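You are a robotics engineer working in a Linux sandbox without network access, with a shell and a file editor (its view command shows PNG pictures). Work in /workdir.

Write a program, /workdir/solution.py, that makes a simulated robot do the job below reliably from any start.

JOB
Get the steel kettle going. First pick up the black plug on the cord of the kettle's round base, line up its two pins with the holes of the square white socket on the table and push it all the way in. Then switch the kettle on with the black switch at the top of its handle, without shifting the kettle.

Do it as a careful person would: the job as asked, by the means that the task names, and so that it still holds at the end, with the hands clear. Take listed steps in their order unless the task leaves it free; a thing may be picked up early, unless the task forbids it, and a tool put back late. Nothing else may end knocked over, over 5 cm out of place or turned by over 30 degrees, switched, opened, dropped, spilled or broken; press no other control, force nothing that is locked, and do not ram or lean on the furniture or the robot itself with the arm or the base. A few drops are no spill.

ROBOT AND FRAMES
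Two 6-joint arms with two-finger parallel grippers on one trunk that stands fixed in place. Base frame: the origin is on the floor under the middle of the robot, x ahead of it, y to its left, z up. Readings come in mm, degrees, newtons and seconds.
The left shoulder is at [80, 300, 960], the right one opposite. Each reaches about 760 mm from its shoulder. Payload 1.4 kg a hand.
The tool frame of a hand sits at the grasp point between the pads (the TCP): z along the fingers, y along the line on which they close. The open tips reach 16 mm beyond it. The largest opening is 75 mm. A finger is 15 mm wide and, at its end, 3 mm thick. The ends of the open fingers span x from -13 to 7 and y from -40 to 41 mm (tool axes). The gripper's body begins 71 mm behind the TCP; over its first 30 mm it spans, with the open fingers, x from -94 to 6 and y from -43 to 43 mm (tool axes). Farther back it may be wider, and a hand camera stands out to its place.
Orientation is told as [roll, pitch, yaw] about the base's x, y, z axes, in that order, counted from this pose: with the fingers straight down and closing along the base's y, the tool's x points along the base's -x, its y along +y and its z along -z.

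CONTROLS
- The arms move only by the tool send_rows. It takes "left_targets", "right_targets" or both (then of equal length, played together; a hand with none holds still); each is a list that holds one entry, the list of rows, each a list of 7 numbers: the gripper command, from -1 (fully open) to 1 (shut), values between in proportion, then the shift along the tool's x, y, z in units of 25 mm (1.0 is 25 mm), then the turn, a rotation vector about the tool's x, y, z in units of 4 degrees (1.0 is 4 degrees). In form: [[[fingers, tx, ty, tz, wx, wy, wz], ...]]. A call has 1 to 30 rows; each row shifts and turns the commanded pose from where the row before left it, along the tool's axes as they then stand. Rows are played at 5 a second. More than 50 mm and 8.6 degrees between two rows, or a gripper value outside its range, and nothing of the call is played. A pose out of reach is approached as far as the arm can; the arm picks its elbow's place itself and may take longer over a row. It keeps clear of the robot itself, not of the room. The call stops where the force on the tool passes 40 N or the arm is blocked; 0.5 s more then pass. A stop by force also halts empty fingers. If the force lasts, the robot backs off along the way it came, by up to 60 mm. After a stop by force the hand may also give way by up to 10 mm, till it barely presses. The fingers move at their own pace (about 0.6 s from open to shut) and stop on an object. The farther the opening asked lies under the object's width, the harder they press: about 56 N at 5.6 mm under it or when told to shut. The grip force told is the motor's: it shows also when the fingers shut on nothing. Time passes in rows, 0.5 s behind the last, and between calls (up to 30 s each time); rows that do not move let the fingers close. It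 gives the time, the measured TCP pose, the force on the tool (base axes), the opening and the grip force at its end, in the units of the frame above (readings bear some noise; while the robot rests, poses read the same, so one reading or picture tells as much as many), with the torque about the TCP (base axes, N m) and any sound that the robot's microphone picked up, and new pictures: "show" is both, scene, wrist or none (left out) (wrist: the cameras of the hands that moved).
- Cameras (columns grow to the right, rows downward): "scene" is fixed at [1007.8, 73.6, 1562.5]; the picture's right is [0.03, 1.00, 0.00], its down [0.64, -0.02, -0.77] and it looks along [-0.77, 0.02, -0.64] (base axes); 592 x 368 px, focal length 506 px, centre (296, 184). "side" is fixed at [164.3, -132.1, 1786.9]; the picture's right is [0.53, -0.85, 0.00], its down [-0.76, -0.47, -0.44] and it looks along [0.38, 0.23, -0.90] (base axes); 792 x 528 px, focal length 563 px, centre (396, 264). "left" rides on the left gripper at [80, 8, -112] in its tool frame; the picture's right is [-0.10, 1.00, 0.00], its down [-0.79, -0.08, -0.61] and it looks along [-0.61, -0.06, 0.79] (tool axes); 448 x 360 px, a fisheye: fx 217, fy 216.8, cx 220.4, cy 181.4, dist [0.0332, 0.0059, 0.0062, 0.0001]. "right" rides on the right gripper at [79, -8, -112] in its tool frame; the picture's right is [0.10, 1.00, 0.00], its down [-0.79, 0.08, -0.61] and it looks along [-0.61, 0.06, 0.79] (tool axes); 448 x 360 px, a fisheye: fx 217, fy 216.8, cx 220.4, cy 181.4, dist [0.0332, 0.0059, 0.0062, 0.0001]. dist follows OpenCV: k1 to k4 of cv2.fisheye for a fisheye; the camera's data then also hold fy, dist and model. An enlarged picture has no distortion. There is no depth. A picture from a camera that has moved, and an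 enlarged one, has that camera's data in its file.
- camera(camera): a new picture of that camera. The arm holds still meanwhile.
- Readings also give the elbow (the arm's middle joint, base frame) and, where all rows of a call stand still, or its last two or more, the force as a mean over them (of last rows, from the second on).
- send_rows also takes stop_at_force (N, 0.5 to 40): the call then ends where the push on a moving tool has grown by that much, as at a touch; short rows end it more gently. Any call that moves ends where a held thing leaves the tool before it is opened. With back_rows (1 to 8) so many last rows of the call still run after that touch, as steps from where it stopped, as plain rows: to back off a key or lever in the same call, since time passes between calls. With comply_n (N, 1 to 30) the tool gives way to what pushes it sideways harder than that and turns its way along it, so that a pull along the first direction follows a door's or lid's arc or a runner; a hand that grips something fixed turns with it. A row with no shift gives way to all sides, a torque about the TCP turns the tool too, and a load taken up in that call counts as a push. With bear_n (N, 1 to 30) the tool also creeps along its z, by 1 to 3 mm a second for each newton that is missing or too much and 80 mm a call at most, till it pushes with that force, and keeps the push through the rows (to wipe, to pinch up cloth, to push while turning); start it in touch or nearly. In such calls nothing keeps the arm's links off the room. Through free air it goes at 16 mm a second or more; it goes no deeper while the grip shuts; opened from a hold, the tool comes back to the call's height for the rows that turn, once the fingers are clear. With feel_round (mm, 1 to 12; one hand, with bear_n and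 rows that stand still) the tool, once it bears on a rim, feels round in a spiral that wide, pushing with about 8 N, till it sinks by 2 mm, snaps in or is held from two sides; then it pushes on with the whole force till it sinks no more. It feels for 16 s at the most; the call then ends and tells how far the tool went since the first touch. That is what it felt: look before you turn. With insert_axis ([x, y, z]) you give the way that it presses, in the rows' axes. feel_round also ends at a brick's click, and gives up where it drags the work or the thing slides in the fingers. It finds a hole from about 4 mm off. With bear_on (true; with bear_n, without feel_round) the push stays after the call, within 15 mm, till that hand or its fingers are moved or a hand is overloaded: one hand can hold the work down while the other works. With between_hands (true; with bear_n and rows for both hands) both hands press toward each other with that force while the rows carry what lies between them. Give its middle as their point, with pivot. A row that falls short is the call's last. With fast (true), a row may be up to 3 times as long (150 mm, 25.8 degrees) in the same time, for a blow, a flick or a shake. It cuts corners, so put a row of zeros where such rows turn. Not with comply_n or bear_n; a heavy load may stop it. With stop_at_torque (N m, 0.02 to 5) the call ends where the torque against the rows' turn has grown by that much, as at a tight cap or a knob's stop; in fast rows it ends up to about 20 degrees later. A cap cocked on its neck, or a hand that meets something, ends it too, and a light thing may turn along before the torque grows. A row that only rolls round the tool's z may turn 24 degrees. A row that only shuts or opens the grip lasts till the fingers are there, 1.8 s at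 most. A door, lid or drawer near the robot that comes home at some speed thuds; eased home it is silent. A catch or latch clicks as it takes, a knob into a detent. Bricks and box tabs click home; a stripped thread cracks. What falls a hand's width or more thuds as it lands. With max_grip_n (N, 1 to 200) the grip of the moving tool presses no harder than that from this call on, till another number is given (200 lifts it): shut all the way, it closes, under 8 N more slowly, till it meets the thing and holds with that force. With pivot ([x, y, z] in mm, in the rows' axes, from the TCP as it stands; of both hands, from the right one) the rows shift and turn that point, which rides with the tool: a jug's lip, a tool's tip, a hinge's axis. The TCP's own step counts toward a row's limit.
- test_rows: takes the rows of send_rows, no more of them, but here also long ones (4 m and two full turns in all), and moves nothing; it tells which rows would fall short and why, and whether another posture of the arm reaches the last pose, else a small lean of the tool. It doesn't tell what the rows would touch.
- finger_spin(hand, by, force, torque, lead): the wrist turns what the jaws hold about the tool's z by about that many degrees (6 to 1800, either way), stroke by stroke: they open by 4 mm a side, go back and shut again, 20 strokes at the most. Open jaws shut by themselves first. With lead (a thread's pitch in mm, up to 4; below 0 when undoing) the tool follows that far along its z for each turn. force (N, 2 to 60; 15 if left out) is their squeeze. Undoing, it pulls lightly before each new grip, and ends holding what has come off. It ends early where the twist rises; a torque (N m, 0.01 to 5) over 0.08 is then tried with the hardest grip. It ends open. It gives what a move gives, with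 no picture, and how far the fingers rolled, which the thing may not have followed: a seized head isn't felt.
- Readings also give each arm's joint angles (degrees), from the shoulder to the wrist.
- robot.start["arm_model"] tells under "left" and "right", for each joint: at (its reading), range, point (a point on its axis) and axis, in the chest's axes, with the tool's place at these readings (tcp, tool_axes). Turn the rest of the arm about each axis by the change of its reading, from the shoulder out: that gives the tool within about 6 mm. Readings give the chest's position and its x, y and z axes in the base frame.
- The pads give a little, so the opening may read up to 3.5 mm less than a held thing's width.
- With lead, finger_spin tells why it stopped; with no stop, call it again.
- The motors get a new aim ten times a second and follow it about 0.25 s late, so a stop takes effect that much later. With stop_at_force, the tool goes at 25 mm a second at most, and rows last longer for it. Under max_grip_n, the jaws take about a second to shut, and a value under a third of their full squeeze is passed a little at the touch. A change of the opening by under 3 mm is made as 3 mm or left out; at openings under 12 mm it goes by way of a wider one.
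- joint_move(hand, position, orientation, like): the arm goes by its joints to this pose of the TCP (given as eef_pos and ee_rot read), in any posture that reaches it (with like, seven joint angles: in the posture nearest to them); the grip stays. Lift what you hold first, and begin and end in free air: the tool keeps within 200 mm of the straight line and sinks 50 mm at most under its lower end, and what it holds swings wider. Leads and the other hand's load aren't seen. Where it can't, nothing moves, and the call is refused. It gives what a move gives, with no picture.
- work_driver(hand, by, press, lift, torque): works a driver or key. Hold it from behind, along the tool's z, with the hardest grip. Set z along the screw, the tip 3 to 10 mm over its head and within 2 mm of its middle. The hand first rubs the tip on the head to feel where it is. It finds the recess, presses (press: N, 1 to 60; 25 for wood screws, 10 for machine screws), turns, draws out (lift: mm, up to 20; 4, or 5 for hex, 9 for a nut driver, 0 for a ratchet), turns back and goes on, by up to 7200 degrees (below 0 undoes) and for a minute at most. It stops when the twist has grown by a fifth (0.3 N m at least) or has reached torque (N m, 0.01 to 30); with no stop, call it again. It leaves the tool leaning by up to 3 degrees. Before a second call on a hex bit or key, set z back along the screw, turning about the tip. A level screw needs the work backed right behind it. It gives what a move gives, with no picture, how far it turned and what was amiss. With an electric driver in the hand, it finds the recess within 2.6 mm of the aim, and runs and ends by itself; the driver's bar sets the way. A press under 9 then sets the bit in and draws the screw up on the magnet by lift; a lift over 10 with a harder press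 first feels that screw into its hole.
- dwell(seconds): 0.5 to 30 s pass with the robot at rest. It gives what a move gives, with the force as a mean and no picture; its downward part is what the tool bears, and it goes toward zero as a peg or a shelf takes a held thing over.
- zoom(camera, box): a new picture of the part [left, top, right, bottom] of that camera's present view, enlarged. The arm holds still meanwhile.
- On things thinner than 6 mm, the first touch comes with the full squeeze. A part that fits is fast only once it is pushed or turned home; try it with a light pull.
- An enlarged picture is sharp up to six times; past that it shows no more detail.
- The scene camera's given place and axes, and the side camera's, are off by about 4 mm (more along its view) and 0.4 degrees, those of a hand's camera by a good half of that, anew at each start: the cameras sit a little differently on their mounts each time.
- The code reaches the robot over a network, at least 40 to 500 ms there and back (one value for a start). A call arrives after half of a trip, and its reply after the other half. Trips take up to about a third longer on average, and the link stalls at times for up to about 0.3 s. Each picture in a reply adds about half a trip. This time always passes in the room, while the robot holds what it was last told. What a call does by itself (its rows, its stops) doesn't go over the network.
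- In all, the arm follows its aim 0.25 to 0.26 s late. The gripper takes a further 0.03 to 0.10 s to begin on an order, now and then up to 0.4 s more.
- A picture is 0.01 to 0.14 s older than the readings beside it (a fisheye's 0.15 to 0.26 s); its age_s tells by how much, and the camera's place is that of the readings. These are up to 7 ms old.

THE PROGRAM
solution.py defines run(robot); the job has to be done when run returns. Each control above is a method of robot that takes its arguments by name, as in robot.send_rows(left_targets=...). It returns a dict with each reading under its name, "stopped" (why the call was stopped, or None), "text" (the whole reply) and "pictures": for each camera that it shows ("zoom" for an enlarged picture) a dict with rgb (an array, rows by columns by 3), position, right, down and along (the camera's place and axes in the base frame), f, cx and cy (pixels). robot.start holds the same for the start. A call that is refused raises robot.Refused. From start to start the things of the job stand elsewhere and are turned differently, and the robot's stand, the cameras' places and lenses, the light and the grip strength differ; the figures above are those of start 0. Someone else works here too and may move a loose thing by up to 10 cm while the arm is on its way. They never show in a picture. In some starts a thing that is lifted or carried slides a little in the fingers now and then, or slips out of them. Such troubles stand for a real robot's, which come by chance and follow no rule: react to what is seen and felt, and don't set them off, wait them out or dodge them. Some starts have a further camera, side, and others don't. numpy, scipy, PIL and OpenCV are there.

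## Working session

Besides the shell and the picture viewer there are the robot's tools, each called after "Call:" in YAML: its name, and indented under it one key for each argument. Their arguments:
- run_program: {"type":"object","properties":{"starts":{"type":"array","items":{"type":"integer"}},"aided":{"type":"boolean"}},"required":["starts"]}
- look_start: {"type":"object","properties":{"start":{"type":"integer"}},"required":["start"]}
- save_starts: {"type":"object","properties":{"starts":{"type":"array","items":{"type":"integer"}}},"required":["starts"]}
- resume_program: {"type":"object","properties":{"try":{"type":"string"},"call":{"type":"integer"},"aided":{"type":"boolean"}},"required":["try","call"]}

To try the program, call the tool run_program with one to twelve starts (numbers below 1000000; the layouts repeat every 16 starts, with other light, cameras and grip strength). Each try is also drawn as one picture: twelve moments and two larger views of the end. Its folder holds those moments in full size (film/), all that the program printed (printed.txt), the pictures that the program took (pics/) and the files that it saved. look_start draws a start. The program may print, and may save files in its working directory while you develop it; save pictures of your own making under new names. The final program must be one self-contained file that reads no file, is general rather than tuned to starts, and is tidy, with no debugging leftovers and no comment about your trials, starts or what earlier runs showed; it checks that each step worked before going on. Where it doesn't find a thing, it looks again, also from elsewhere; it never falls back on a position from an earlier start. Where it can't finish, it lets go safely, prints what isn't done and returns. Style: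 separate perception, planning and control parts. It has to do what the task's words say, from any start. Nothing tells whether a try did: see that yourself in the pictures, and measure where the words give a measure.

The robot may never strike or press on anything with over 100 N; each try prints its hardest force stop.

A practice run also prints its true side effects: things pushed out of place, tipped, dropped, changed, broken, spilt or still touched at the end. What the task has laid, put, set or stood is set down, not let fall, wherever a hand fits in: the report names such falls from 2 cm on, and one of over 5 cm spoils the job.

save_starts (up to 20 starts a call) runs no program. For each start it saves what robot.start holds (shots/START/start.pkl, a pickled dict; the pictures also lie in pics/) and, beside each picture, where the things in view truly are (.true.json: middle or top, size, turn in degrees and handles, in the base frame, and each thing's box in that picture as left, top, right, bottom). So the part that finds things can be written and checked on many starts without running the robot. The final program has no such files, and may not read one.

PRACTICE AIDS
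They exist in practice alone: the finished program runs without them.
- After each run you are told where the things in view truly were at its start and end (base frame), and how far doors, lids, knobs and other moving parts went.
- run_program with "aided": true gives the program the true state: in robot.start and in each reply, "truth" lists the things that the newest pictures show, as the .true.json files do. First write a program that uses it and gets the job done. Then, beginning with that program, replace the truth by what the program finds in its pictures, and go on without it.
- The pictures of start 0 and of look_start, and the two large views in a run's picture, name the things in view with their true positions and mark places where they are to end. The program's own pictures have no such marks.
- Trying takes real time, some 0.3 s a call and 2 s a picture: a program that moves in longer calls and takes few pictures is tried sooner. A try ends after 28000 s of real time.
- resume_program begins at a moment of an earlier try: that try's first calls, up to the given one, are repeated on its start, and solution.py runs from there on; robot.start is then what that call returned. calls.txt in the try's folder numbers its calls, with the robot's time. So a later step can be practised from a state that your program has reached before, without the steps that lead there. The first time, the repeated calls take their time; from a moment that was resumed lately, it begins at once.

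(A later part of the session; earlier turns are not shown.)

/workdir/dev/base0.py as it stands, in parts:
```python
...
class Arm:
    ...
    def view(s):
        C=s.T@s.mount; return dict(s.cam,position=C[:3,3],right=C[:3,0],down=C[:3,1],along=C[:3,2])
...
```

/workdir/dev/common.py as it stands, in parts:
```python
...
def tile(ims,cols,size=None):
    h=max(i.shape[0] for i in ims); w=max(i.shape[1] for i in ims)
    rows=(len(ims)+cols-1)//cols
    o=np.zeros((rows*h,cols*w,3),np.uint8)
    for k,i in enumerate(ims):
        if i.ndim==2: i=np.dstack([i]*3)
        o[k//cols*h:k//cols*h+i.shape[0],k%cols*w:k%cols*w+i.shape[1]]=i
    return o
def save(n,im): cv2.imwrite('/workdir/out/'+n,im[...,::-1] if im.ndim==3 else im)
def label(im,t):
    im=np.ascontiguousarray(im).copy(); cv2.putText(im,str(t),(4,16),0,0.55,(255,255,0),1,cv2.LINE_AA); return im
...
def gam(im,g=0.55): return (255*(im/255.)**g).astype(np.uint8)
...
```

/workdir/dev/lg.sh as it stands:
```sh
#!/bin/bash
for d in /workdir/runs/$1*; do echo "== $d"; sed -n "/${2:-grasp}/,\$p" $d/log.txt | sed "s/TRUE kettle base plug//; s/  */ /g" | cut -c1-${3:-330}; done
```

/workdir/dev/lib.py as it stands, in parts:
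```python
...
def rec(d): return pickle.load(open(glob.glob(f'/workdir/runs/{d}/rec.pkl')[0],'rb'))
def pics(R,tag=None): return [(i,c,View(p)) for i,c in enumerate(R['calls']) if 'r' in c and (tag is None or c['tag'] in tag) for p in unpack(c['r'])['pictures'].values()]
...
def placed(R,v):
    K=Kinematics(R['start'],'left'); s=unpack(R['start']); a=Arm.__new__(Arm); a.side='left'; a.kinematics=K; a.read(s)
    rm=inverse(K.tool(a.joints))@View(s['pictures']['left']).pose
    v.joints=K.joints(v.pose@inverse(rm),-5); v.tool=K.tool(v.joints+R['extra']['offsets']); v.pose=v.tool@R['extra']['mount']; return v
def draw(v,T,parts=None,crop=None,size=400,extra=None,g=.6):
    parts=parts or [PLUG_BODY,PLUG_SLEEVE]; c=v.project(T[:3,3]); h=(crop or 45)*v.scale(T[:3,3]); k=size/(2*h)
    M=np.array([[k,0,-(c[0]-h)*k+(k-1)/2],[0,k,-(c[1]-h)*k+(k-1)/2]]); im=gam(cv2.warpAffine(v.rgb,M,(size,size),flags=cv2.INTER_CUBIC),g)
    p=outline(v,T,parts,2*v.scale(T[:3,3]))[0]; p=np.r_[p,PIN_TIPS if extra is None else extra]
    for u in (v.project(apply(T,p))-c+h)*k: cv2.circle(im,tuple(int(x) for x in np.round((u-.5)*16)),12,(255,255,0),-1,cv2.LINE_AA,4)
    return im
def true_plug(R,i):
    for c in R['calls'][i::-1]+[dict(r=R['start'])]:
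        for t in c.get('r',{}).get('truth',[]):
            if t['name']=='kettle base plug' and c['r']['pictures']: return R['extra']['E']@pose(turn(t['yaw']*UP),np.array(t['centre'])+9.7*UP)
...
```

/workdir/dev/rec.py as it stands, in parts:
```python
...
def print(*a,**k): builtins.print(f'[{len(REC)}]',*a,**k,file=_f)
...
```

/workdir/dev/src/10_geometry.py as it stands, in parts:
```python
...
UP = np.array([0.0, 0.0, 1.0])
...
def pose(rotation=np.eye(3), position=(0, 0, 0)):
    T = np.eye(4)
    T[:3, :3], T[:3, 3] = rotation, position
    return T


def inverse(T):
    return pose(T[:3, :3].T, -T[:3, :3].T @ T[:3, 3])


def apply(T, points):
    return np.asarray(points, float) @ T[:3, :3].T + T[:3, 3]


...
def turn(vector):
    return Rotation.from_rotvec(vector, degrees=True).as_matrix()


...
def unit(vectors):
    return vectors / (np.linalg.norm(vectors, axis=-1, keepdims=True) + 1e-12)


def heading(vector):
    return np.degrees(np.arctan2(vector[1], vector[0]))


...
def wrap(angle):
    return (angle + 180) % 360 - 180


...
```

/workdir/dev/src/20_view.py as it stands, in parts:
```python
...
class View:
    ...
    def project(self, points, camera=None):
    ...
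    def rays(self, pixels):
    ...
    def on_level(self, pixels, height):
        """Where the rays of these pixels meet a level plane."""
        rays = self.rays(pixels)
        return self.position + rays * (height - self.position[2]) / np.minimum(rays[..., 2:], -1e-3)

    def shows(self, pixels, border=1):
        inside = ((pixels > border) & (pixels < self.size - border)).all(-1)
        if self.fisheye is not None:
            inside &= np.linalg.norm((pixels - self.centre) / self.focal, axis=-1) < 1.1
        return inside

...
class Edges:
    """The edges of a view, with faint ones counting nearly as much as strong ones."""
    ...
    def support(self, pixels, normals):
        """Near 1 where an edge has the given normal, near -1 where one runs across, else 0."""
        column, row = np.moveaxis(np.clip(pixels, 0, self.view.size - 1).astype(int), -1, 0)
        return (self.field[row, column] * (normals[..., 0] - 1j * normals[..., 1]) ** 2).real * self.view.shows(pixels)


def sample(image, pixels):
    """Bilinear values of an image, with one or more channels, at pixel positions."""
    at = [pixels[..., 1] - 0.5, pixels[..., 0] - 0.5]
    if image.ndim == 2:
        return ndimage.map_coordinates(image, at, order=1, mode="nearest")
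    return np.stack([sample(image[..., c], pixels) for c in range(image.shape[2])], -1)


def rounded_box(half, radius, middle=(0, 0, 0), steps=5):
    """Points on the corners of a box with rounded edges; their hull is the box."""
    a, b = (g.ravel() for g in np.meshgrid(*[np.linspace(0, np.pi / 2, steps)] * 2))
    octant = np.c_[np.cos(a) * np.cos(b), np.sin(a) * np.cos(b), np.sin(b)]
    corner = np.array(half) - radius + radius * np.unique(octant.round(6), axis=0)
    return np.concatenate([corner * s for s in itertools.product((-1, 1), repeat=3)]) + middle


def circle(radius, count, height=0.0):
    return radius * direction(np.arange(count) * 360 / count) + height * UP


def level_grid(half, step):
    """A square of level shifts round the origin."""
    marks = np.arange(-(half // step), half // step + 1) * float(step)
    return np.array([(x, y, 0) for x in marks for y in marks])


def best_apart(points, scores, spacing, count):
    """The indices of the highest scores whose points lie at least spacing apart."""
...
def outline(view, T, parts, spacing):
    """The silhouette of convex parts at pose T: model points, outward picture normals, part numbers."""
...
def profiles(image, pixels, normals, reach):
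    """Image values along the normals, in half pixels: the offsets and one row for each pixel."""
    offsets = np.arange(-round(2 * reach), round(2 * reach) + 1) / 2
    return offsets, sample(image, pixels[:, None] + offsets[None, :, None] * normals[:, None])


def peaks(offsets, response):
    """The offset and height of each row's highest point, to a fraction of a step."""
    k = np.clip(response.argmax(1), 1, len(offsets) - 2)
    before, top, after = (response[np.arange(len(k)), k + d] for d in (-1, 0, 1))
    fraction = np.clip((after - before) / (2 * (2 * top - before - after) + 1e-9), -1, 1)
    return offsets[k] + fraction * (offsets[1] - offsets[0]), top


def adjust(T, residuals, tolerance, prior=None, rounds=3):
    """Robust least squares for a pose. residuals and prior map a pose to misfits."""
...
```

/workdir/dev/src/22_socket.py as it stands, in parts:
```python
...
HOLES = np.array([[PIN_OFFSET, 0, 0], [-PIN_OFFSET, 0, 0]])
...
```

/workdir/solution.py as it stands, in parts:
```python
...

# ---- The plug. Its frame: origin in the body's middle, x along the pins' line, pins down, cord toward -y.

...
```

View /workdir/out/a.png

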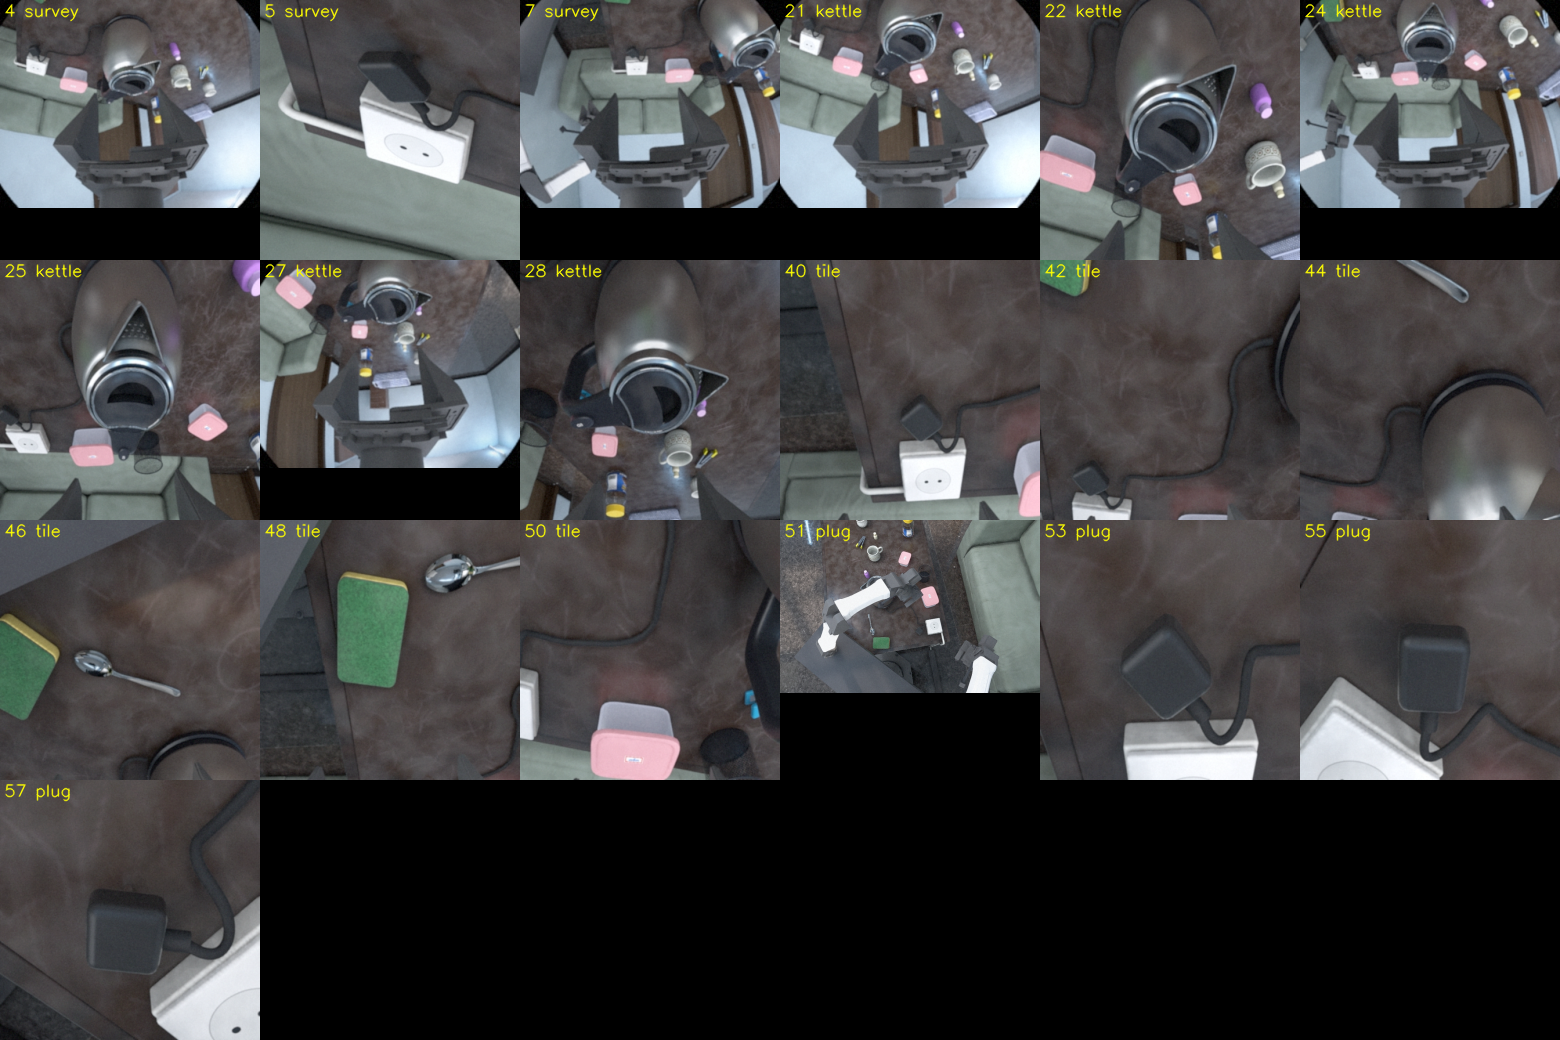

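Call:
run_program:
  starts: [50,67,85,105,124,142]
  aided: true

```text
start 50: the program ran to its end; ended at 99 s after 60 calls; force stops 0; side effects: none; picture: runs/013_start50/film.png
truly, at the start (base frame, mm): kettle base plug middle [422.0, 160.0, 741.0], turned -39.0 degrees; socket middle [467.0, 28.0, 746.0], turned -135.0 degrees; kettle switch middle [508.0, 341.0, 922.0], turned to -0.0 degrees (shut 0.0, open 12.0); kettle lid middle [440.0, 409.0, 923.0], turned to -0.0 degrees (shut 0.0, open 85.0); teaspoon middle [253.0, 355.0, 727.0], turned -129.0 degrees; steel kettle middle [454.0, 395.0, 831.0], turned -45.0 degrees; sponge middle [202.0, 230.0, 736.0]; kettle base cord middle [419.0, 195.0, 730.0]; kettle base middle [438.0, 410.0, 733.0], turned -135.0 degrees; sugar box lid middle [598.0, 152.0, 786.0], turned -127.0 degrees; small purple bottle cap middle [499.0, 576.0, 786.0], turned -135.0 degrees; sugar box middle [598.0, 152.0, 754.0], turned -127.0 degrees; small blue stapler arm middle [633.0, 343.0, 741.0], turned to -0.0 degrees (shut 0.0, open 13.0); small purple bottle middle [499.0, 576.0, 755.0], turned -135.0 degrees; small blue stapler middle [633.0, 343.0, 730.0], turned -100.0 degrees; black mesh pen cup middle [711.0, 265.0, 769.0], turned -135.0 degrees
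truly, at the end (base frame, mm): kettle base plug middle [422.0, 160.0, 741.0], turned -39.0 degrees; socket middle [467.0, 28.0, 746.0], turned -135.0 degrees; kettle switch middle [508.0, 341.0, 922.0], turned to -0.0 degrees (shut 0.0, open 12.0); kettle base cord middle [419.0, 195.0, 730.0]; sugar box lid middle [598.0, 152.0, 786.0], turned -127.0 degrees; sugar box middle [598.0, 152.0, 754.0], turned -127.0 degrees; steel kettle middle [454.0, 395.0, 831.0], turned -45.0 degrees; kettle lid middle [440.0, 409.0, 923.0], turned to -0.0 degrees (shut 0.0, open 85.0); sponge middle [202.0, 230.0, 736.0]; kettle base middle [438.0, 410.0, 733.0], turned -135.0 degrees; teaspoon middle [253.0, 355.0, 727.0], turned -129.0 degrees; small blue stapler arm middle [633.0, 343.0, 741.0], turned to -0.0 degrees (shut 0.0, open 13.0); small blue stapler middle [633.0, 343.0, 730.0], turned -100.0 degrees; black mesh pen cup middle [711.0, 265.0, 769.0], turned -135.0 degrees; small purple bottle cap middle [499.0, 576.0, 786.0], turned -135.0 degrees; small pink-lidded box lid middle [735.0, 438.0, 761.0], turned -163.0 degrees
truly, parts that move: kettle switch turns from 0 (shut) to 12 (open) degrees: -0 at the start, -0 to -0 on the way, -0 at the end; kettle lid turns from 0 (shut) to 85 (open) degrees: -0 at the start, -0 to -0 on the way, -0 at the end; small blue stapler arm turns from 0 (shut) to 13 (open) degrees: -0 at the start, -0 to -0 on the way, -0 at the end

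start 67: the program ran to its end; ended at 80 s after 56 calls; force stops 0; side effects: none; picture: runs/013_start67/film.png
truly, at the start (base frame, mm): kettle base plug middle [282.0, 186.0, 741.0], turned 64.0 degrees; socket middle [431.0, -7.0, 746.0], turned -135.0 degrees; kettle switch middle [472.0, 305.0, 922.0], turned to -0.0 degrees (shut 0.0, open 12.0); kettle lid middle [405.0, 374.0, 923.0], turned to -0.0 degrees (shut 0.0, open 85.0); steel kettle middle [418.0, 359.0, 831.0], turned -45.0 degrees; small blue stapler arm middle [598.0, 308.0, 741.0], turned to -0.0 degrees (shut 0.0, open 13.0); small blue stapler middle [598.0, 308.0, 730.0], turned -100.0 degrees; kettle base middle [403.0, 375.0, 733.0], turned -135.0 degrees; sugar box lid middle [562.0, 117.0, 786.0], turned -127.0 degrees; kettle base cord middle [368.0, 184.0, 735.0]; black mesh pen cup middle [675.0, 230.0, 769.0], turned -135.0 degrees; sugar box middle [562.0, 117.0, 754.0], turned -127.0 degrees; small pink-lidded box lid middle [700.0, 403.0, 761.0], turned -163.0 degrees; small pink-lidded box middle [700.0, 403.0, 741.0], turned -163.0 degrees; teaspoon middle [218.0, 320.0, 727.0], turned -129.0 degrees; patterned mug middle [620.0, 585.0, 763.0], turned -20.0 degrees
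truly, at the end (base frame, mm): kettle base plug middle [282.0, 186.0, 741.0], turned 64.0 degrees; socket middle [431.0, -7.0, 746.0], turned -135.0 degrees; kettle switch middle [472.0, 305.0, 922.0], turned to -0.0 degrees (shut 0.0, open 12.0); kettle base cord middle [368.0, 184.0, 735.0]; sponge middle [166.0, 194.0, 736.0]; teaspoon middle [218.0, 320.0, 727.0], turned -129.0 degrees; steel kettle middle [418.0, 359.0, 831.0], turned -45.0 degrees; kettle lid middle [405.0, 374.0, 923.0], turned to -0.0 degrees (shut 0.0, open 85.0); kettle base middle [403.0, 375.0, 733.0], turned -135.0 degrees; sugar box lid middle [562.0, 117.0, 786.0], turned -127.0 degrees; sugar box middle [562.0, 117.0, 754.0], turned -127.0 degrees; small blue stapler arm middle [598.0, 308.0, 741.0], turned to -0.0 degrees (shut 0.0, open 13.0); small blue stapler middle [598.0, 308.0, 730.0], turned -100.0 degrees; black mesh pen cup middle [675.0, 230.0, 769.0], turned -135.0 degrees; small purple bottle cap middle [463.0, 541.0, 786.0], turned -135.0 degrees; small purple bottle middle [463.0, 541.0, 755.0], turned -135.0 degrees
truly, parts that move: kettle switch turns from 0 (shut) to 12 (open) degrees: -0 at the start, -0 to -0 on the way, -0 at the end; kettle lid turns from 0 (shut) to 85 (open) degrees: -0 at the start, -0 to -0 on the way, -0 at the end; small blue stapler arm turns from 0 (shut) to 13 (open) degrees: -0 at the start, -0 to -0 on the way, -0 at the end

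start 85: the program ran to its end; ended at 109 s after 60 calls; force stops 0; side effects: none; picture: runs/013_start85/film.png
truly, at the start (base frame, mm): kettle base plug middle [391.0, 183.0, 741.0], turned 101.0 degrees; socket middle [537.0, -42.0, 746.0], turned -135.0 degrees; kettle switch middle [578.0, 270.0, 922.0], turned to -0.0 degrees (shut 0.0, open 12.0); teaspoon middle [324.0, 284.0, 727.0], turned -129.0 degrees; sponge middle [272.0, 159.0, 736.0]; kettle lid middle [511.0, 338.0, 923.0], turned to -0.0 degrees (shut 0.0, open 85.0); steel kettle middle [524.0, 324.0, 831.0], turned -45.0 degrees; kettle base middle [509.0, 339.0, 733.0], turned -135.0 degrees; kettle base cord middle [483.0, 181.0, 734.0]; small purple bottle cap middle [569.0, 506.0, 786.0], turned -135.0 degrees; small purple bottle middle [569.0, 506.0, 755.0], turned -135.0 degrees; small blue stapler arm middle [704.0, 273.0, 741.0], turned to -0.0 degrees (shut 0.0, open 13.0); small blue stapler middle [704.0, 272.0, 730.0], turned -100.0 degrees; sugar box lid middle [668.0, 81.0, 786.0], turned -127.0 degrees; sugar box middle [668.0, 81.0, 754.0], turned -127.0 degrees
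truly, at the end (base frame, mm): kettle base plug middle [391.0, 183.0, 741.0], turned 101.0 degrees; socket middle [537.0, -42.0, 746.0], turned -135.0 degrees; kettle switch middle [578.0, 270.0, 922.0], turned to -0.0 degrees (shut 0.0, open 12.0); kettle base cord middle [483.0, 181.0, 734.0]; sponge middle [272.0, 159.0, 736.0]; teaspoon middle [324.0, 284.0, 727.0], turned -129.0 degrees; steel kettle middle [524.0, 324.0, 831.0], turned -45.0 degrees; kettle lid middle [511.0, 338.0, 923.0], turned to -0.0 degrees (shut 0.0, open 85.0); kettle base middle [509.0, 339.0, 733.0], turned -135.0 degrees; sugar box lid middle [668.0, 81.0, 786.0], turned -127.0 degrees; sugar box middle [668.0, 81.0, 754.0], turned -127.0 degrees; small blue stapler arm middle [704.0, 273.0, 741.0], turned to -0.0 degrees (shut 0.0, open 13.0); small blue stapler middle [704.0, 272.0, 730.0], turned -100.0 degrees; small purple bottle cap middle [569.0, 506.0, 786.0], turned -135.0 degrees; small purple bottle middle [569.0, 506.0, 755.0], turned -135.0 degrees; black mesh pen cup middle [781.0, 194.0, 769.0], turned -135.0 degrees
truly, parts that move: kettle switch turns from 0 (shut) to 12 (open) degrees: -0 at the start, -0 to -0 on the way, -0 at the end; kettle lid turns from 0 (shut) to 85 (open) degrees: -0 at the start, -0 to -0 on the way, -0 at the end; small blue stapler arm turns from 0 (shut) to 13 (open) degrees: -0 at the start, -0 to -0 on the way, -0 at the end

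start 105: the program ran to its end; ended at 83 s after 60 calls; force stops 0; side effects: none; picture: runs/013_start105/film.png
truly, at the start (base frame, mm): kettle base plug middle [362.0, 243.0, 741.0], turned -33.0 degrees; socket middle [467.0, -42.0, 746.0], turned -135.0 degrees; kettle switch middle [508.0, 270.0, 922.0], turned to -0.0 degrees (shut 0.0, open 12.0); kettle lid middle [440.0, 338.0, 923.0], turned to -0.0 degrees (shut 0.0, open 85.0); steel kettle middle [454.0, 324.0, 831.0], turned -45.0 degrees; teaspoon middle [253.0, 284.0, 727.0], turned -129.0 degrees; kettle base cord middle [355.0, 180.0, 749.0]; kettle base middle [438.0, 339.0, 733.0], turned -135.0 degrees; sponge middle [202.0, 159.0, 736.0]; small purple bottle cap middle [499.0, 506.0, 786.0], turned -135.0 degrees; small purple bottle middle [499.0, 506.0, 755.0], turned -135.0 degrees; small blue stapler arm middle [633.0, 273.0, 741.0], turned to -0.0 degrees (shut 0.0, open 13.0); small blue stapler middle [633.0, 272.0, 730.0], turned -100.0 degrees; sugar box lid middle [598.0, 81.0, 786.0], turned -127.0 degrees; sugar box middle [598.0, 81.0, 754.0], turned -127.0 degrees; black mesh pen cup middle [711.0, 194.0, 769.0], turned -135.0 degrees
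truly, at the end (base frame, mm): kettle base plug middle [362.0, 243.0, 741.0], turned -33.0 degrees; socket middle [467.0, -42.0, 746.0], turned -135.0 degrees; kettle switch middle [508.0, 270.0, 922.0], turned to -0.0 degrees (shut 0.0, open 12.0); kettle lid middle [440.0, 338.0, 923.0], turned to -0.0 degrees (shut 0.0, open 85.0); steel kettle middle [454.0, 324.0, 831.0], turned -45.0 degrees; teaspoon middle [253.0, 284.0, 727.0], turned -129.0 degrees; kettle base cord middle [355.0, 180.0, 749.0]; kettle base middle [438.0, 339.0, 733.0], turned -135.0 degrees; sponge middle [202.0, 159.0, 736.0]; small purple bottle cap middle [499.0, 506.0, 786.0], turned -135.0 degrees; small purple bottle middle [499.0, 506.0, 755.0], turned -135.0 degrees; small blue stapler arm middle [633.0, 273.0, 741.0], turned to -0.0 degrees (shut 0.0, open 13.0); small blue stapler middle [633.0, 272.0, 730.0], turned -100.0 degrees; sugar box lid middle [598.0, 81.0, 786.0], turned -127.0 degrees; sugar box middle [598.0, 81.0, 754.0], turned -127.0 degrees
truly, parts that move: kettle switch turns from 0 (shut) to 12 (open) degrees: -0 at the start, -0 to -0 on the way, -0 at the end; kettle lid turns from 0 (shut) to 85 (open) degrees: -0 at the start, -0 to -0 on the way, -0 at the end; small blue stapler arm turns from 0 (shut) to 13 (open) degrees: -0 at the start, -0 to -0 on the way, -0 at the end

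start 124: the program ran to its end; ended at 86 s after 60 calls; force stops 0; side effects: none; picture: runs/013_start124/film.png
truly, at the start (base frame, mm): kettle base plug middle [402.0, 48.0, 741.0], turned 133.0 degrees; socket middle [467.0, -42.0, 746.0], turned -135.0 degrees; kettle switch middle [508.0, 270.0, 922.0], turned to -0.0 degrees (shut 0.0, open 12.0); kettle lid middle [440.0, 338.0, 923.0], turned to -0.0 degrees (shut 0.0, open 85.0); steel kettle middle [454.0, 324.0, 831.0], turned -45.0 degrees; teaspoon middle [253.0, 284.0, 727.0], turned -129.0 degrees; kettle base middle [438.0, 339.0, 733.0], turned -135.0 degrees; sponge middle [202.0, 159.0, 736.0]; kettle base cord middle [462.0, 171.0, 733.0]; small purple bottle cap middle [499.0, 506.0, 786.0], turned -135.0 degrees; small purple bottle middle [499.0, 506.0, 755.0], turned -135.0 degrees; small blue stapler arm middle [633.0, 273.0, 741.0], turned to -0.0 degrees (shut 0.0, open 13.0); small blue stapler middle [633.0, 272.0, 730.0], turned -100.0 degrees; sugar box lid middle [598.0, 81.0, 786.0], turned -127.0 degrees; sugar box middle [598.0, 81.0, 754.0], turned -127.0 degrees; black mesh pen cup middle [711.0, 194.0, 769.0], turned -135.0 degrees
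truly, at the end (base frame, mm): kettle base plug middle [402.0, 48.0, 741.0], turned 133.0 degrees; socket middle [467.0, -42.0, 746.0], turned -135.0 degrees; kettle switch middle [508.0, 270.0, 922.0], turned to -0.0 degrees (shut 0.0, open 12.0); kettle base cord middle [462.0, 171.0, 733.0]; sugar box lid middle [598.0, 81.0, 786.0], turned -127.0 degrees; sugar box middle [598.0, 81.0, 754.0], turned -127.0 degrees; sponge middle [202.0, 159.0, 736.0]; steel kettle middle [454.0, 324.0, 831.0], turned -45.0 degrees; kettle lid middle [440.0, 338.0, 923.0], turned to -0.0 degrees (shut 0.0, open 85.0); teaspoon middle [253.0, 284.0, 727.0], turned -129.0 degrees; kettle base middle [438.0, 339.0, 733.0], turned -135.0 degrees; small blue stapler arm middle [633.0, 273.0, 741.0], turned to -0.0 degrees (shut 0.0, open 13.0); small blue stapler middle [633.0, 272.0, 730.0], turned -100.0 degrees; black mesh pen cup middle [711.0, 194.0, 769.0], turned -135.0 degrees
truly, parts that move: kettle switch turns from 0 (shut) to 12 (open) degrees: -0 at the start, -0 to -0 on the way, -0 at the end; kettle lid turns from 0 (shut) to 85 (open) degrees: -0 at the start, -0 to -0 on the way, -0 at the end; small blue stapler arm turns from 0 (shut) to 13 (open) degrees: -0 at the start, -0 to -0 on the way, -0 at the end

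start 142: the program ran to its end; ended at 81 s after 60 calls; force stops 0; side effects: none; picture: runs/013_start142/film.png
truly, at the start (base frame, mm): kettle base plug middle [394.0, 184.0, 741.0], turned 70.0 degrees; socket middle [502.0, -7.0, 746.0], turned -135.0 degrees; kettle switch middle [543.0, 305.0, 922.0], turned to -0.0 degrees (shut 0.0, open 12.0); teaspoon middle [288.0, 320.0, 727.0], turned -129.0 degrees; kettle lid middle [476.0, 374.0, 923.0], turned to -0.0 degrees (shut 0.0, open 85.0); sponge middle [237.0, 194.0, 736.0]; steel kettle middle [489.0, 359.0, 831.0], turned -45.0 degrees; kettle base middle [474.0, 375.0, 733.0], turned -135.0 degrees; kettle base cord middle [464.0, 192.0, 733.0]; small purple bottle cap middle [534.0, 541.0, 786.0], turned -135.0 degrees; small purple bottle middle [534.0, 541.0, 755.0], turned -135.0 degrees; sugar box lid middle [633.0, 117.0, 786.0], turned -127.0 degrees; small blue stapler arm middle [668.0, 308.0, 741.0], turned to -0.0 degrees (shut 0.0, open 13.0); small blue stapler middle [668.0, 308.0, 730.0], turned -100.0 degrees; sugar box middle [633.0, 117.0, 754.0], turned -127.0 degrees
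truly, at the end (base frame, mm): kettle base plug middle [394.0, 184.0, 741.0], turned 70.0 degrees; socket middle [502.0, -7.0, 746.0], turned -135.0 degrees; kettle switch middle [543.0, 305.0, 922.0], turned to -0.0 degrees (shut 0.0, open 12.0); kettle base cord middle [464.0, 192.0, 733.0]; sponge middle [237.0, 194.0, 736.0]; steel kettle middle [489.0, 359.0, 831.0], turned -45.0 degrees; kettle lid middle [476.0, 374.0, 923.0], turned to -0.0 degrees (shut 0.0, open 85.0); teaspoon middle [288.0, 320.0, 727.0], turned -129.0 degrees; kettle base middle [474.0, 375.0, 733.0], turned -135.0 degrees; sugar box lid middle [633.0, 117.0, 786.0], turned -127.0 degrees; sugar box middle [633.0, 117.0, 754.0], turned -127.0 degrees; small blue stapler arm middle [668.0, 308.0, 741.0], turned to -0.0 degrees (shut 0.0, open 13.0); small blue stapler middle [668.0, 308.0, 730.0], turned -100.0 degrees; black mesh pen cup middle [746.0, 230.0, 769.0], turned -135.0 degrees; small purple bottle cap middle [534.0, 541.0, 786.0], turned -135.0 degrees; small pink-lidded box lid middle [771.0, 403.0, 761.0], turned -163.0 degrees
truly, parts that move: kettle switch turns from 0 (shut) to 12 (open) degrees: -0 at the start, -0 to -0 on the way, -0 at the end; kettle lid turns from 0 (shut) to 85 (open) degrees: -0 at the start, -0 to -0 on the way, -0 at the end; small blue stapler arm turns from 0 (shut) to 13 (open) degrees: -0 at the start, -0 to -0 on the way, -0 at the end
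```

```bash
cd /workdir/dev; ./lg.sh 013 . 200 | grep -v -e cpu -e sag; cat > t.py <<'E'
from lib import *
ims=[]
for d in sorted(glob.glob('../runs/01[23]_*')):
    R=rec(d.split('/')[-1]); Kt=R['extra']['K']
    for i,c,v in [p for p in pics(R,('kettle',)) if p[1]['name']=='zoom'][:1]:
        placed(R,v); A,B=np.meshgrid(np.arange(-110,150,1/1.5),np.arange(-100,100,1/1.5)); uv=v.project(apply(Kt,np.dstack([A,-B,0*A+205]))).astype(np.float32)-.5
        im=gam(cv2.remap(v.rgb,uv[...,0],uv[...,1],2),.8); im[150,::4]=255; im[::4,165]=255; cv2.circle(im,(165,150),75,(255,255,0)); ims.append(label(im,d[-8:]))
save('a.png',tile(ims,4))
E
python3 t.py
```

```text
== /workdir/runs/013_start105
[6] cand [470. -40. 760.] True
[20] high [-0.01 0.01 -1.48 -2.14 1.38 -2.35] [ 15.77 -12.8 7.6 0. 0. 0.4 ]
[41] low [-0.02 -0.18 -0.58 -2.77 1.51 -2.48] [ 14.96 -11.86 3.59 0. 0. 0.3 ]
== /workdir/runs/013_start124
[6] cand [480. -10. 760.] True
[20] high [-0.03 0.32 -1.21 -0.65 -3.01 -4.56] [-2.82 -9.73 6.09 0. 0. -0.87]
[41] low [-0.05 0.02 -0.02 -1.44 -2.75 -4.69] [-3.15 -8.34 1.82 0. 0. -0.93]
== /workdir/runs/013_start142
[6] cand [490. 10. 760.] True
[20] high [-0.01 -0.22 -0.09 -0.85 -0.26 -0.07] [ 2.19 -7.54 4.73 0. 0. -0.24]
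[41] low [-0.02 -0.22 -0.16 -0.68 -0.18 -0.11] [ 1.81 -6.62 3.28 0. 0. -0.24]
== /workdir/runs/013_start50
[6] cand [490. 0. 760.] True
[20] high [-0.04 -0.06 0.79 2.07 2.15 -4.28] [0.97 8.86 1.7 0. 0. 0.55]
[41] low [-0.05 -0.28 0.21 2.84 2.36 -4.32] [ 0.8 10.18 4.1 0. 0. 0.61]
== /workdir/runs/013_start67
[6] cand [480. -30. 760.] True
[20] high [-0.01 -0.08 -0.55 5.62 -0.16 -5.11] [-11.25 12.86 10.19 0. 0. 0.03]
[41] low [-0.03 -0.23 -0.21 5.49 -0.04 -5.28] [-11.9 12.93 8.28 0. 0. -0.07]
== /workdir/runs/013_start85
[6] cand [540. -60. 760.] True
[20] high [-0.03 0.31 0.23 -1.81 3.89 -1.51] [21.19 -5.44 -2.72 0. 0. 1.18]
[41] low [-0.05 -0.13 -0.17 -0.94 4.13 -1.58] [20.48 -2.12 2.97 0. 0. 1.18]
```

View /workdir/out/a.png

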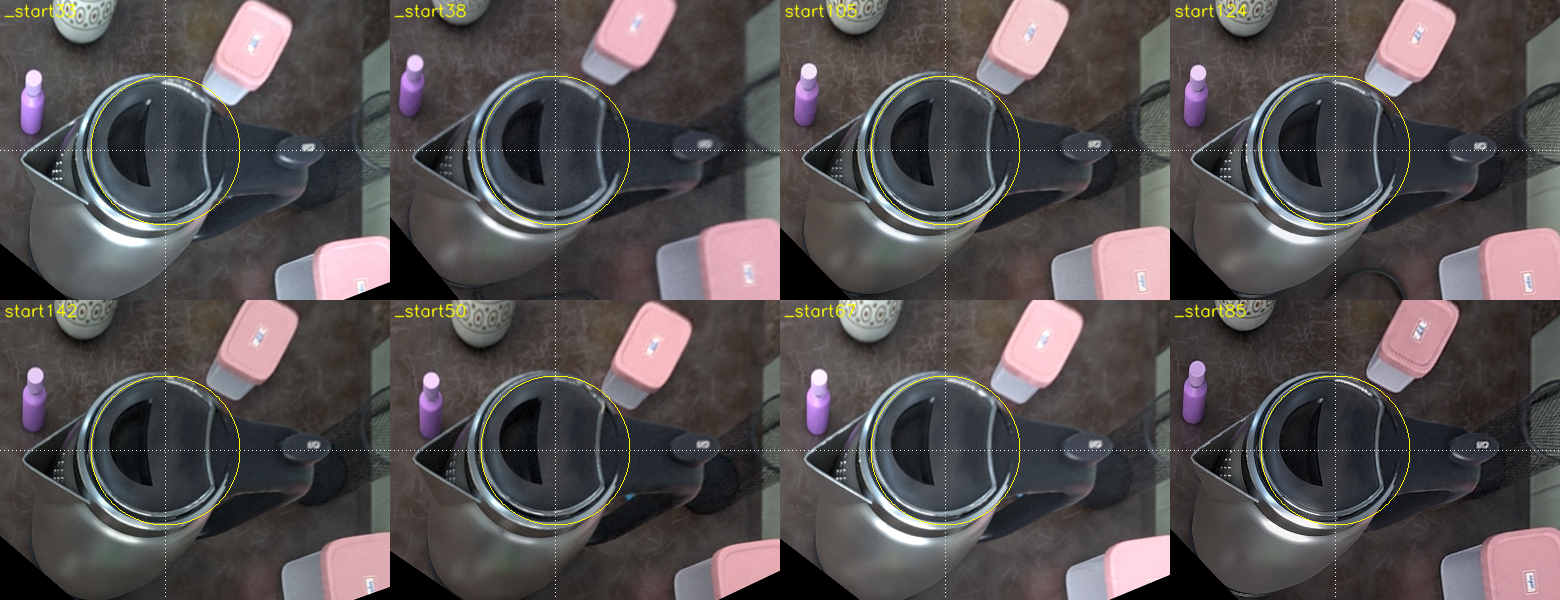

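```bash
cd /workdir/dev; cat > src/26_kettle.py <<'E'


# ---- The kettle. Its frame: origin on the table under its axis, x toward the handle, z up.

KETTLE_HEIGHT = 210.0
KETTLE_PROFILE = ([0, 20, 90, 140, 170, 190, 210], [81, 78, 77, 70, 61, 52, 52])  # heights, radii
LID_HEIGHT, LID_RADIUS = 200.0, 47.0
SWITCH_MARK = np.array([99.5, 0, 209])  # the white I/O sign
SWITCH_TRAVEL = 6.5
PILOT_LAMP = np.array([62.0, 0, 205])


def lid_scores(view, places):
    """How much the view looks like a dark lid in a steel ring over each place on the table."""
    scale = view.scale(np.median(places, axis=0) + LID_HEIGHT * UP)
    edges = Edges(view, max(scale, 1), faint=0.25)
    edges.field = ndimage.gaussian_filter(edges.field, 2.5 * scale)
    ring = view.project(places[:, None] + circle(LID_RADIUS, 24, LID_HEIGHT))
    along = unit(np.roll(ring, -1, 1) - np.roll(ring, 1, 1))
    roundness = edges.support(ring, along[..., ::-1] * (1, -1)).mean(1)
    grey = view.grey(0.8) + 15
    steel = np.median(sample(ndimage.maximum_filter(grey, int(6 * scale) | 1), ring), axis=1)
    lid = np.percentile(sample(grey, view.project(places[:, None] + circle(28, 12, LID_HEIGHT))), 80, axis=1)
    return roundness * np.clip(steel / lid - 1, 0, 1)


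def find_mark(view, places):
    """The pixel of the switch's white sign, looked for at these places; None if none of them shows it."""
    grey = view.grey(0.7) + 15
    inner, outer = (sample(grey, view.project(places[:, None] + pattern))
                    for pattern in (level_grid(2, 1), circle(6.5, 20)))
    scores = inner.mean(1) / np.percentile(outer, 85, axis=1) * view.shows(view.project(places), 8)
    best = scores.argmax()
    if scores[best] < 1.25 or np.median(outer[best]) > 135:
        return None
    pixels = view.project(places[best] + level_grid(5, 0.25))
    weights = np.maximum(sample(grey, pixels) - (inner[best].mean() + np.median(outer[best])) / 2, 0)
    return weights @ pixels / weights.sum()


def triangulate(sightings):
    """The point nearest to the rays of (view, pixel) pairs, and how far the farthest ray passes it."""
    across = [np.eye(3) - np.outer(view.rays(pixel), view.rays(pixel)) for view, pixel in sightings]
    origins = [view.position for view, _ in sightings]
    point = np.linalg.solve(sum(across), sum(A @ o for A, o in zip(across, origins)))
    return point, max(np.linalg.norm(A @ (point - o)) for A, o in zip(across, origins))


def lamp_is_lit(view, kettle):
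    """Whether the handle shows a bright spot with a red glow round it."""
    rgb = cv2.GaussianBlur(view.rgb.astype(np.float32), (0, 0), 1)
    colours = sample(rgb, view.project(apply(kettle, PILOT_LAMP + level_grid(11, 0.5))))
    bright = colours[:, 0] > 215
    red = colours[:, 0] > 1.25 * colours[:, 1:].max(1) + 12
    return bright.sum() > 40 and red.sum() > 15
E
cat >> lib.py <<'E'
def runs(pat): return [(d.split('/')[-1],rec(d.split('/')[-1])) for d in sorted(glob.glob('/workdir/runs/'+pat))]
def zooms(R,*tags): return [placed(R,v) for i,c,v in pics(R,tags) if c['name']=='zoom' and c['kw']['camera']=='left']
E
cat > t.py <<'E'
from lib import *
import time
for d,R in runs('01[23]_*'):
    R['extra'].update(R['extra']['high']); tr={t['name']:t for t in R['start']['truth']}; Kt=R['extra']['E']@pose(turn(-45*UP),np.r_[tr['kettle base']['centre'][:2],720]); z=Kt[2,3]
    places=level_grid(700,8)+(80,300,z); places=places[(places[:,0]>200)&(np.linalg.norm(places[:,:2]-(60,300),axis=1)<680)]; o=[]; t=time.time()
    for i,c,v in pics(R,('survey',)):
        if c['name']=='camera':
            placed(R,v); sc=lid_scores(v,places); b=best_apart(places,sc,60,2); o+=[apply(inverse(Kt),places[b[0]])[:2].round(),sc[b]]
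    print(d,*o,round(time.time()-t,1)); o=[]; S=[]
    for v in zooms(R,'kettle'):
        pl=level_grid(60,2)+Kt[:3,3]; sc=lid_scores(v,pl); c=pl[sc.argmax()]
        pl=level_grid(120,1.5); pl=pl[abs(np.linalg.norm(pl,axis=1)-100)<14]+c+209*UP; m=find_mark(v,pl)
        o+=[apply(inverse(Kt),c)[:2].round(),sc.max().round(2),m if m is None else apply(inverse(Kt),v.on_level(m,z+209))[:2].round()]
        if m is not None: S.append((v,m))
    X,e=triangulate(S); print('    ',*o,apply(inverse(Kt),X),round(e,1))
for d,R in runs('010_*'):
    Kt=R['extra']['E']@pose(turn(-45*UP),(438.5,339.5,720)); print([bool(lamp_is_lit(v,Kt)) for v in zooms(R,'switch','after')],[find_mark(v,apply(Kt,SWITCH_MARK+level_grid(20,1))) is not None for v in zooms(R,'switch','after')])
E
python3 t.py
```

```text
012_start33 [-3.  9.] [0.27 0.03] [  81. -340.] [0.04 0.01] 0.2
     [-4.  1.] 0.32 [93. -1.] [-4. -1.] 0.34 [92. -2.] [-4.  4.] 0.3 [95. -2.] [ 94.52  -0.89 207.47] 1.0
012_start38 [-3.  4.] [0.29 0.02] [ 2. -2.] [0.26 0.04] 0.2
     [-3.  3.] 0.33 [97.  2.] [-3. -0.] 0.35 [96. -0.] [-0.  6.] 0.32 [97.  1.] [ 95.89   0.69 209.75] 1.1
013_start105 [ 1. 11.] [0.32 0.02] [-5.  5.] [0.05 0.03] 0.2
     [-3.  6.] 0.33 [96.  3.] [-1.  1.] 0.35 [98.  2.] [-3.  9.] 0.3 [96.  3.] [ 94.47   1.46 211.18] 0.9
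013_start124 [-7.  6.] [0.32 0.02] [-7.  6.] [0.04 0.03] 0.2
     [-3.  6.] 0.33 [94.  2.] [-3.  3.] 0.35 [94.  0.] [-4.  4.] 0.31 [94.  0.] [ 94.2    0.86 208.75] 1.1
013_start142 [3. 4.] [0.26 0.05] [3. 4.] [0.06 0.02] 0.2
     [-1.  4.] 0.32 [96.  2.] [-1.  1.] 0.35 [97. -0.] [-3.  6.] 0.29 [96.  1.] [ 94.56  -0.13 210.9 ] 0.7
013_start50 [-0.  5.] [0.3  0.03] [79. -7.] [0.01 0.01] 0.2
     [-3.  6.] 0.31 [96.  3.] [-1.  4.] 0.35 [98.  1.] [-1.  7.] 0.29 [97.  2.] [ 95.96   1.25 210.21] 1.0
013_start67 [2. 7.] [0.29 0.03] [  81. -332.] [0.02 0.01] 0.2
     [-1.  4.] 0.33 [98.  1.] [0. 0.] 0.35 [98. -1.] [-1.  4.] 0.31 [97. -0.] [ 96.49  -0.74 210.29] 1.1
013_start85 [-5.  5.] [0.25 0.04] [7. 4.] [0.15 0.05] 0.2
     [-4.  7.] 0.32 [94.  4.] [-3.  3.] 0.33 [95.  2.] [-5.  9.] 0.31 [95.  2.] [ 94.39   2.19 209.36] 1.3
[False, False, False, False, False, True, True, True, True, True] [True, True, True, True, True, True, True, True, True, True]
[False, False, False, False, False, False, False, False, False, False] [True, True, True, True, True, True, True, True, True, True]
```

```bash
cd /workdir/dev; sed -i 's/LID_HEIGHT, LID_RADIUS = 200.0/LID_HEIGHT, LID_RADIUS = 204.0/' src/26_kettle.py; cat > src/28_plug.py <<'E'


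# ---- The plug. Its frame: origin in the body's middle, x along the pins' line, pins down, cord toward -y.

PLUG_HALF = np.array([18.0, 20.0, 12.0])
PIN_LENGTH = 19.0
PIN_TIPS = HOLES - (PLUG_HALF[2] + PIN_LENGTH) * UP
PLUG_BODY = rounded_box(PLUG_HALF, 6.3)
PLUG_SLEEVE = np.r_[circle(5.4, 16, -20), circle(5.4, 16, -34)][:, [0, 2, 1]] + 2.4 * UP


def silhouette_scores(edges, T, shifts):
    """How well the plug's silhouette lies on edges, for the pose T moved by each of the shifts."""
    view = edges.view
    points, normals, _ = outline(view, T, [PLUG_BODY, PLUG_SLEEVE], 3 * view.scale(T[:3, 3]))
    return edges.support(view.project(apply(T, points) + shifts[:, None]), normals).mean(1)


def blackness(view, places):
    """1 where the view is dark and hardly tinted round a place, falling to 0 where it isn't."""
    tones = sample(view.tones(2), view.project(places[:, None] + circle(8, 8)))
    bright, tint = np.median(tones[..., 0], axis=1), np.linalg.norm(np.median(tones[..., 1:], axis=1), axis=1)
    return np.clip((190 - bright) / 40, 0, 1) * np.clip((0.6 - tint / bright) / 0.2, 0, 1)


def edge_profiles(tones, pixels, normals, reach, length):
    """How fast the colour changes across the outline, in percent, averaged over a length along it."""
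    along = normals[:, ::-1] * (1, -1)
    rows = [profiles(tones, pixels + t * length * along, normals, reach) for t in (-0.5, -0.25, 0, 0.25, 0.5)]
    values = np.mean([row[1] for row in rows], axis=0)
    return rows[0][0], 200 * np.linalg.norm(np.gradient(values, axis=1), axis=-1) / values[..., :1].mean(1)


def fit_plug(view, T, reaches, prior):
    """Fit the plug's silhouette, searching within reaches (mm) in turn."""
    scale = view.scale(T[:3, 3])
    tones = view.tones(max(0.25 * scale, 0.8))
    for reach in reaches:
        points, normals, _ = outline(view, T, [PLUG_BODY, PLUG_SLEEVE], 1.5 * scale)
        pixels = view.project(apply(T, points))
        offsets, response = edge_profiles(tones, pixels, normals, max(reach * scale, 2), 2.5 * scale)
        offset, strength = peaks(offsets, response)
        found = pixels + offset[:, None] * normals
        weights = view.shows(pixels, 3) * np.minimum(strength, 1) / scale
        T = adjust(T, lambda P: weights * ((view.project(apply(P, points)) - found) * normals).sum(1), reach / 4, prior)
    return T
E
cat > t.py <<'E'
from lib import *
import time
ims=[]
for d,R in runs('01[23]_*'):
    P=true_plug(R,len(R['calls'])-1); o=[]; t=time.time()
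    for v,c in zip(zooms(R,'tile'),R['extra']['tiles']):
        e=Edges(v,.8*v.scale(c)); e.field=ndimage.gaussian_filter(e.field,.6*v.scale(c)); A=[];B=[];Y=[]
        for cell in c+level_grid(100,50):
            sh=level_grid(24,2); s=np.array([silhouette_scores(e,pose(turn(y*UP),cell),sh) for y in range(0,360,12)]); A.append(cell+sh); B.append(s.max(0)); Y.append(s.argmax(0)*12)
        A=np.concatenate(A); Y=np.concatenate(Y); B=np.concatenate(B)*blackness(v,A); near=np.linalg.norm(A-P[:3,3],axis=1)<9; far=np.linalg.norm(A-P[:3,3],axis=1)>25
        o.append((f'*{B[near].max():.2f}/{wrap(Y[near][B[near].argmax()]-heading(P[:3,0])):.0f}' if near.any() else '')+f' {B[far].max():.2f} |')
        if near.any() and np.linalg.norm(c-P[:3,3])<95: k=B.argmax(); ims.append(label(draw(v,pose(turn(Y[k]*UP),A[k]),crop=60,size=260),d[-8:]))
    print(d,*o,round(time.time()-t,1))
save('a.png',tile(ims,6))
E
python3 t.py
```

```text
012_start33 *0.20/-93 0.25 | *0.34/-177 0.27 |  0.24 | *0.35/3 0.24 |  0.20 | 11.9
012_start38 *0.37/1 0.31 |  0.28 |  0.28 |  0.21 |  0.24 |  0.24 | 14.4
013_start105  0.31 | *0.30/-3 0.23 | *0.33/-3 0.23 | *0.35/-3 0.26 | *0.14/-3 0.25 |  0.21 | 14.0
013_start124 *0.53/-0 0.30 | *0.41/-0 0.34 |  0.34 |  0.23 |  0.24 | *0.09/-0 0.23 | 14.2
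013_start142  0.38 | *0.48/2 0.30 |  0.33 |  0.24 | *0.43/2 0.31 |  0.27 | 14.7
013_start50 *0.45/2 0.37 | *0.41/2 0.26 |  0.25 |  0.23 |  0.21 | *0.42/2 0.27 | 13.9
013_start67  0.30 | *0.41/-4 0.29 |  0.28 |  0.22 | 9.5
013_start85  0.38 | *0.32/6 0.32 | *0.29/-90 0.35 | *0.32/-6 0.23 | *0.28/-6 0.26 |  0.25 | 14.2
```

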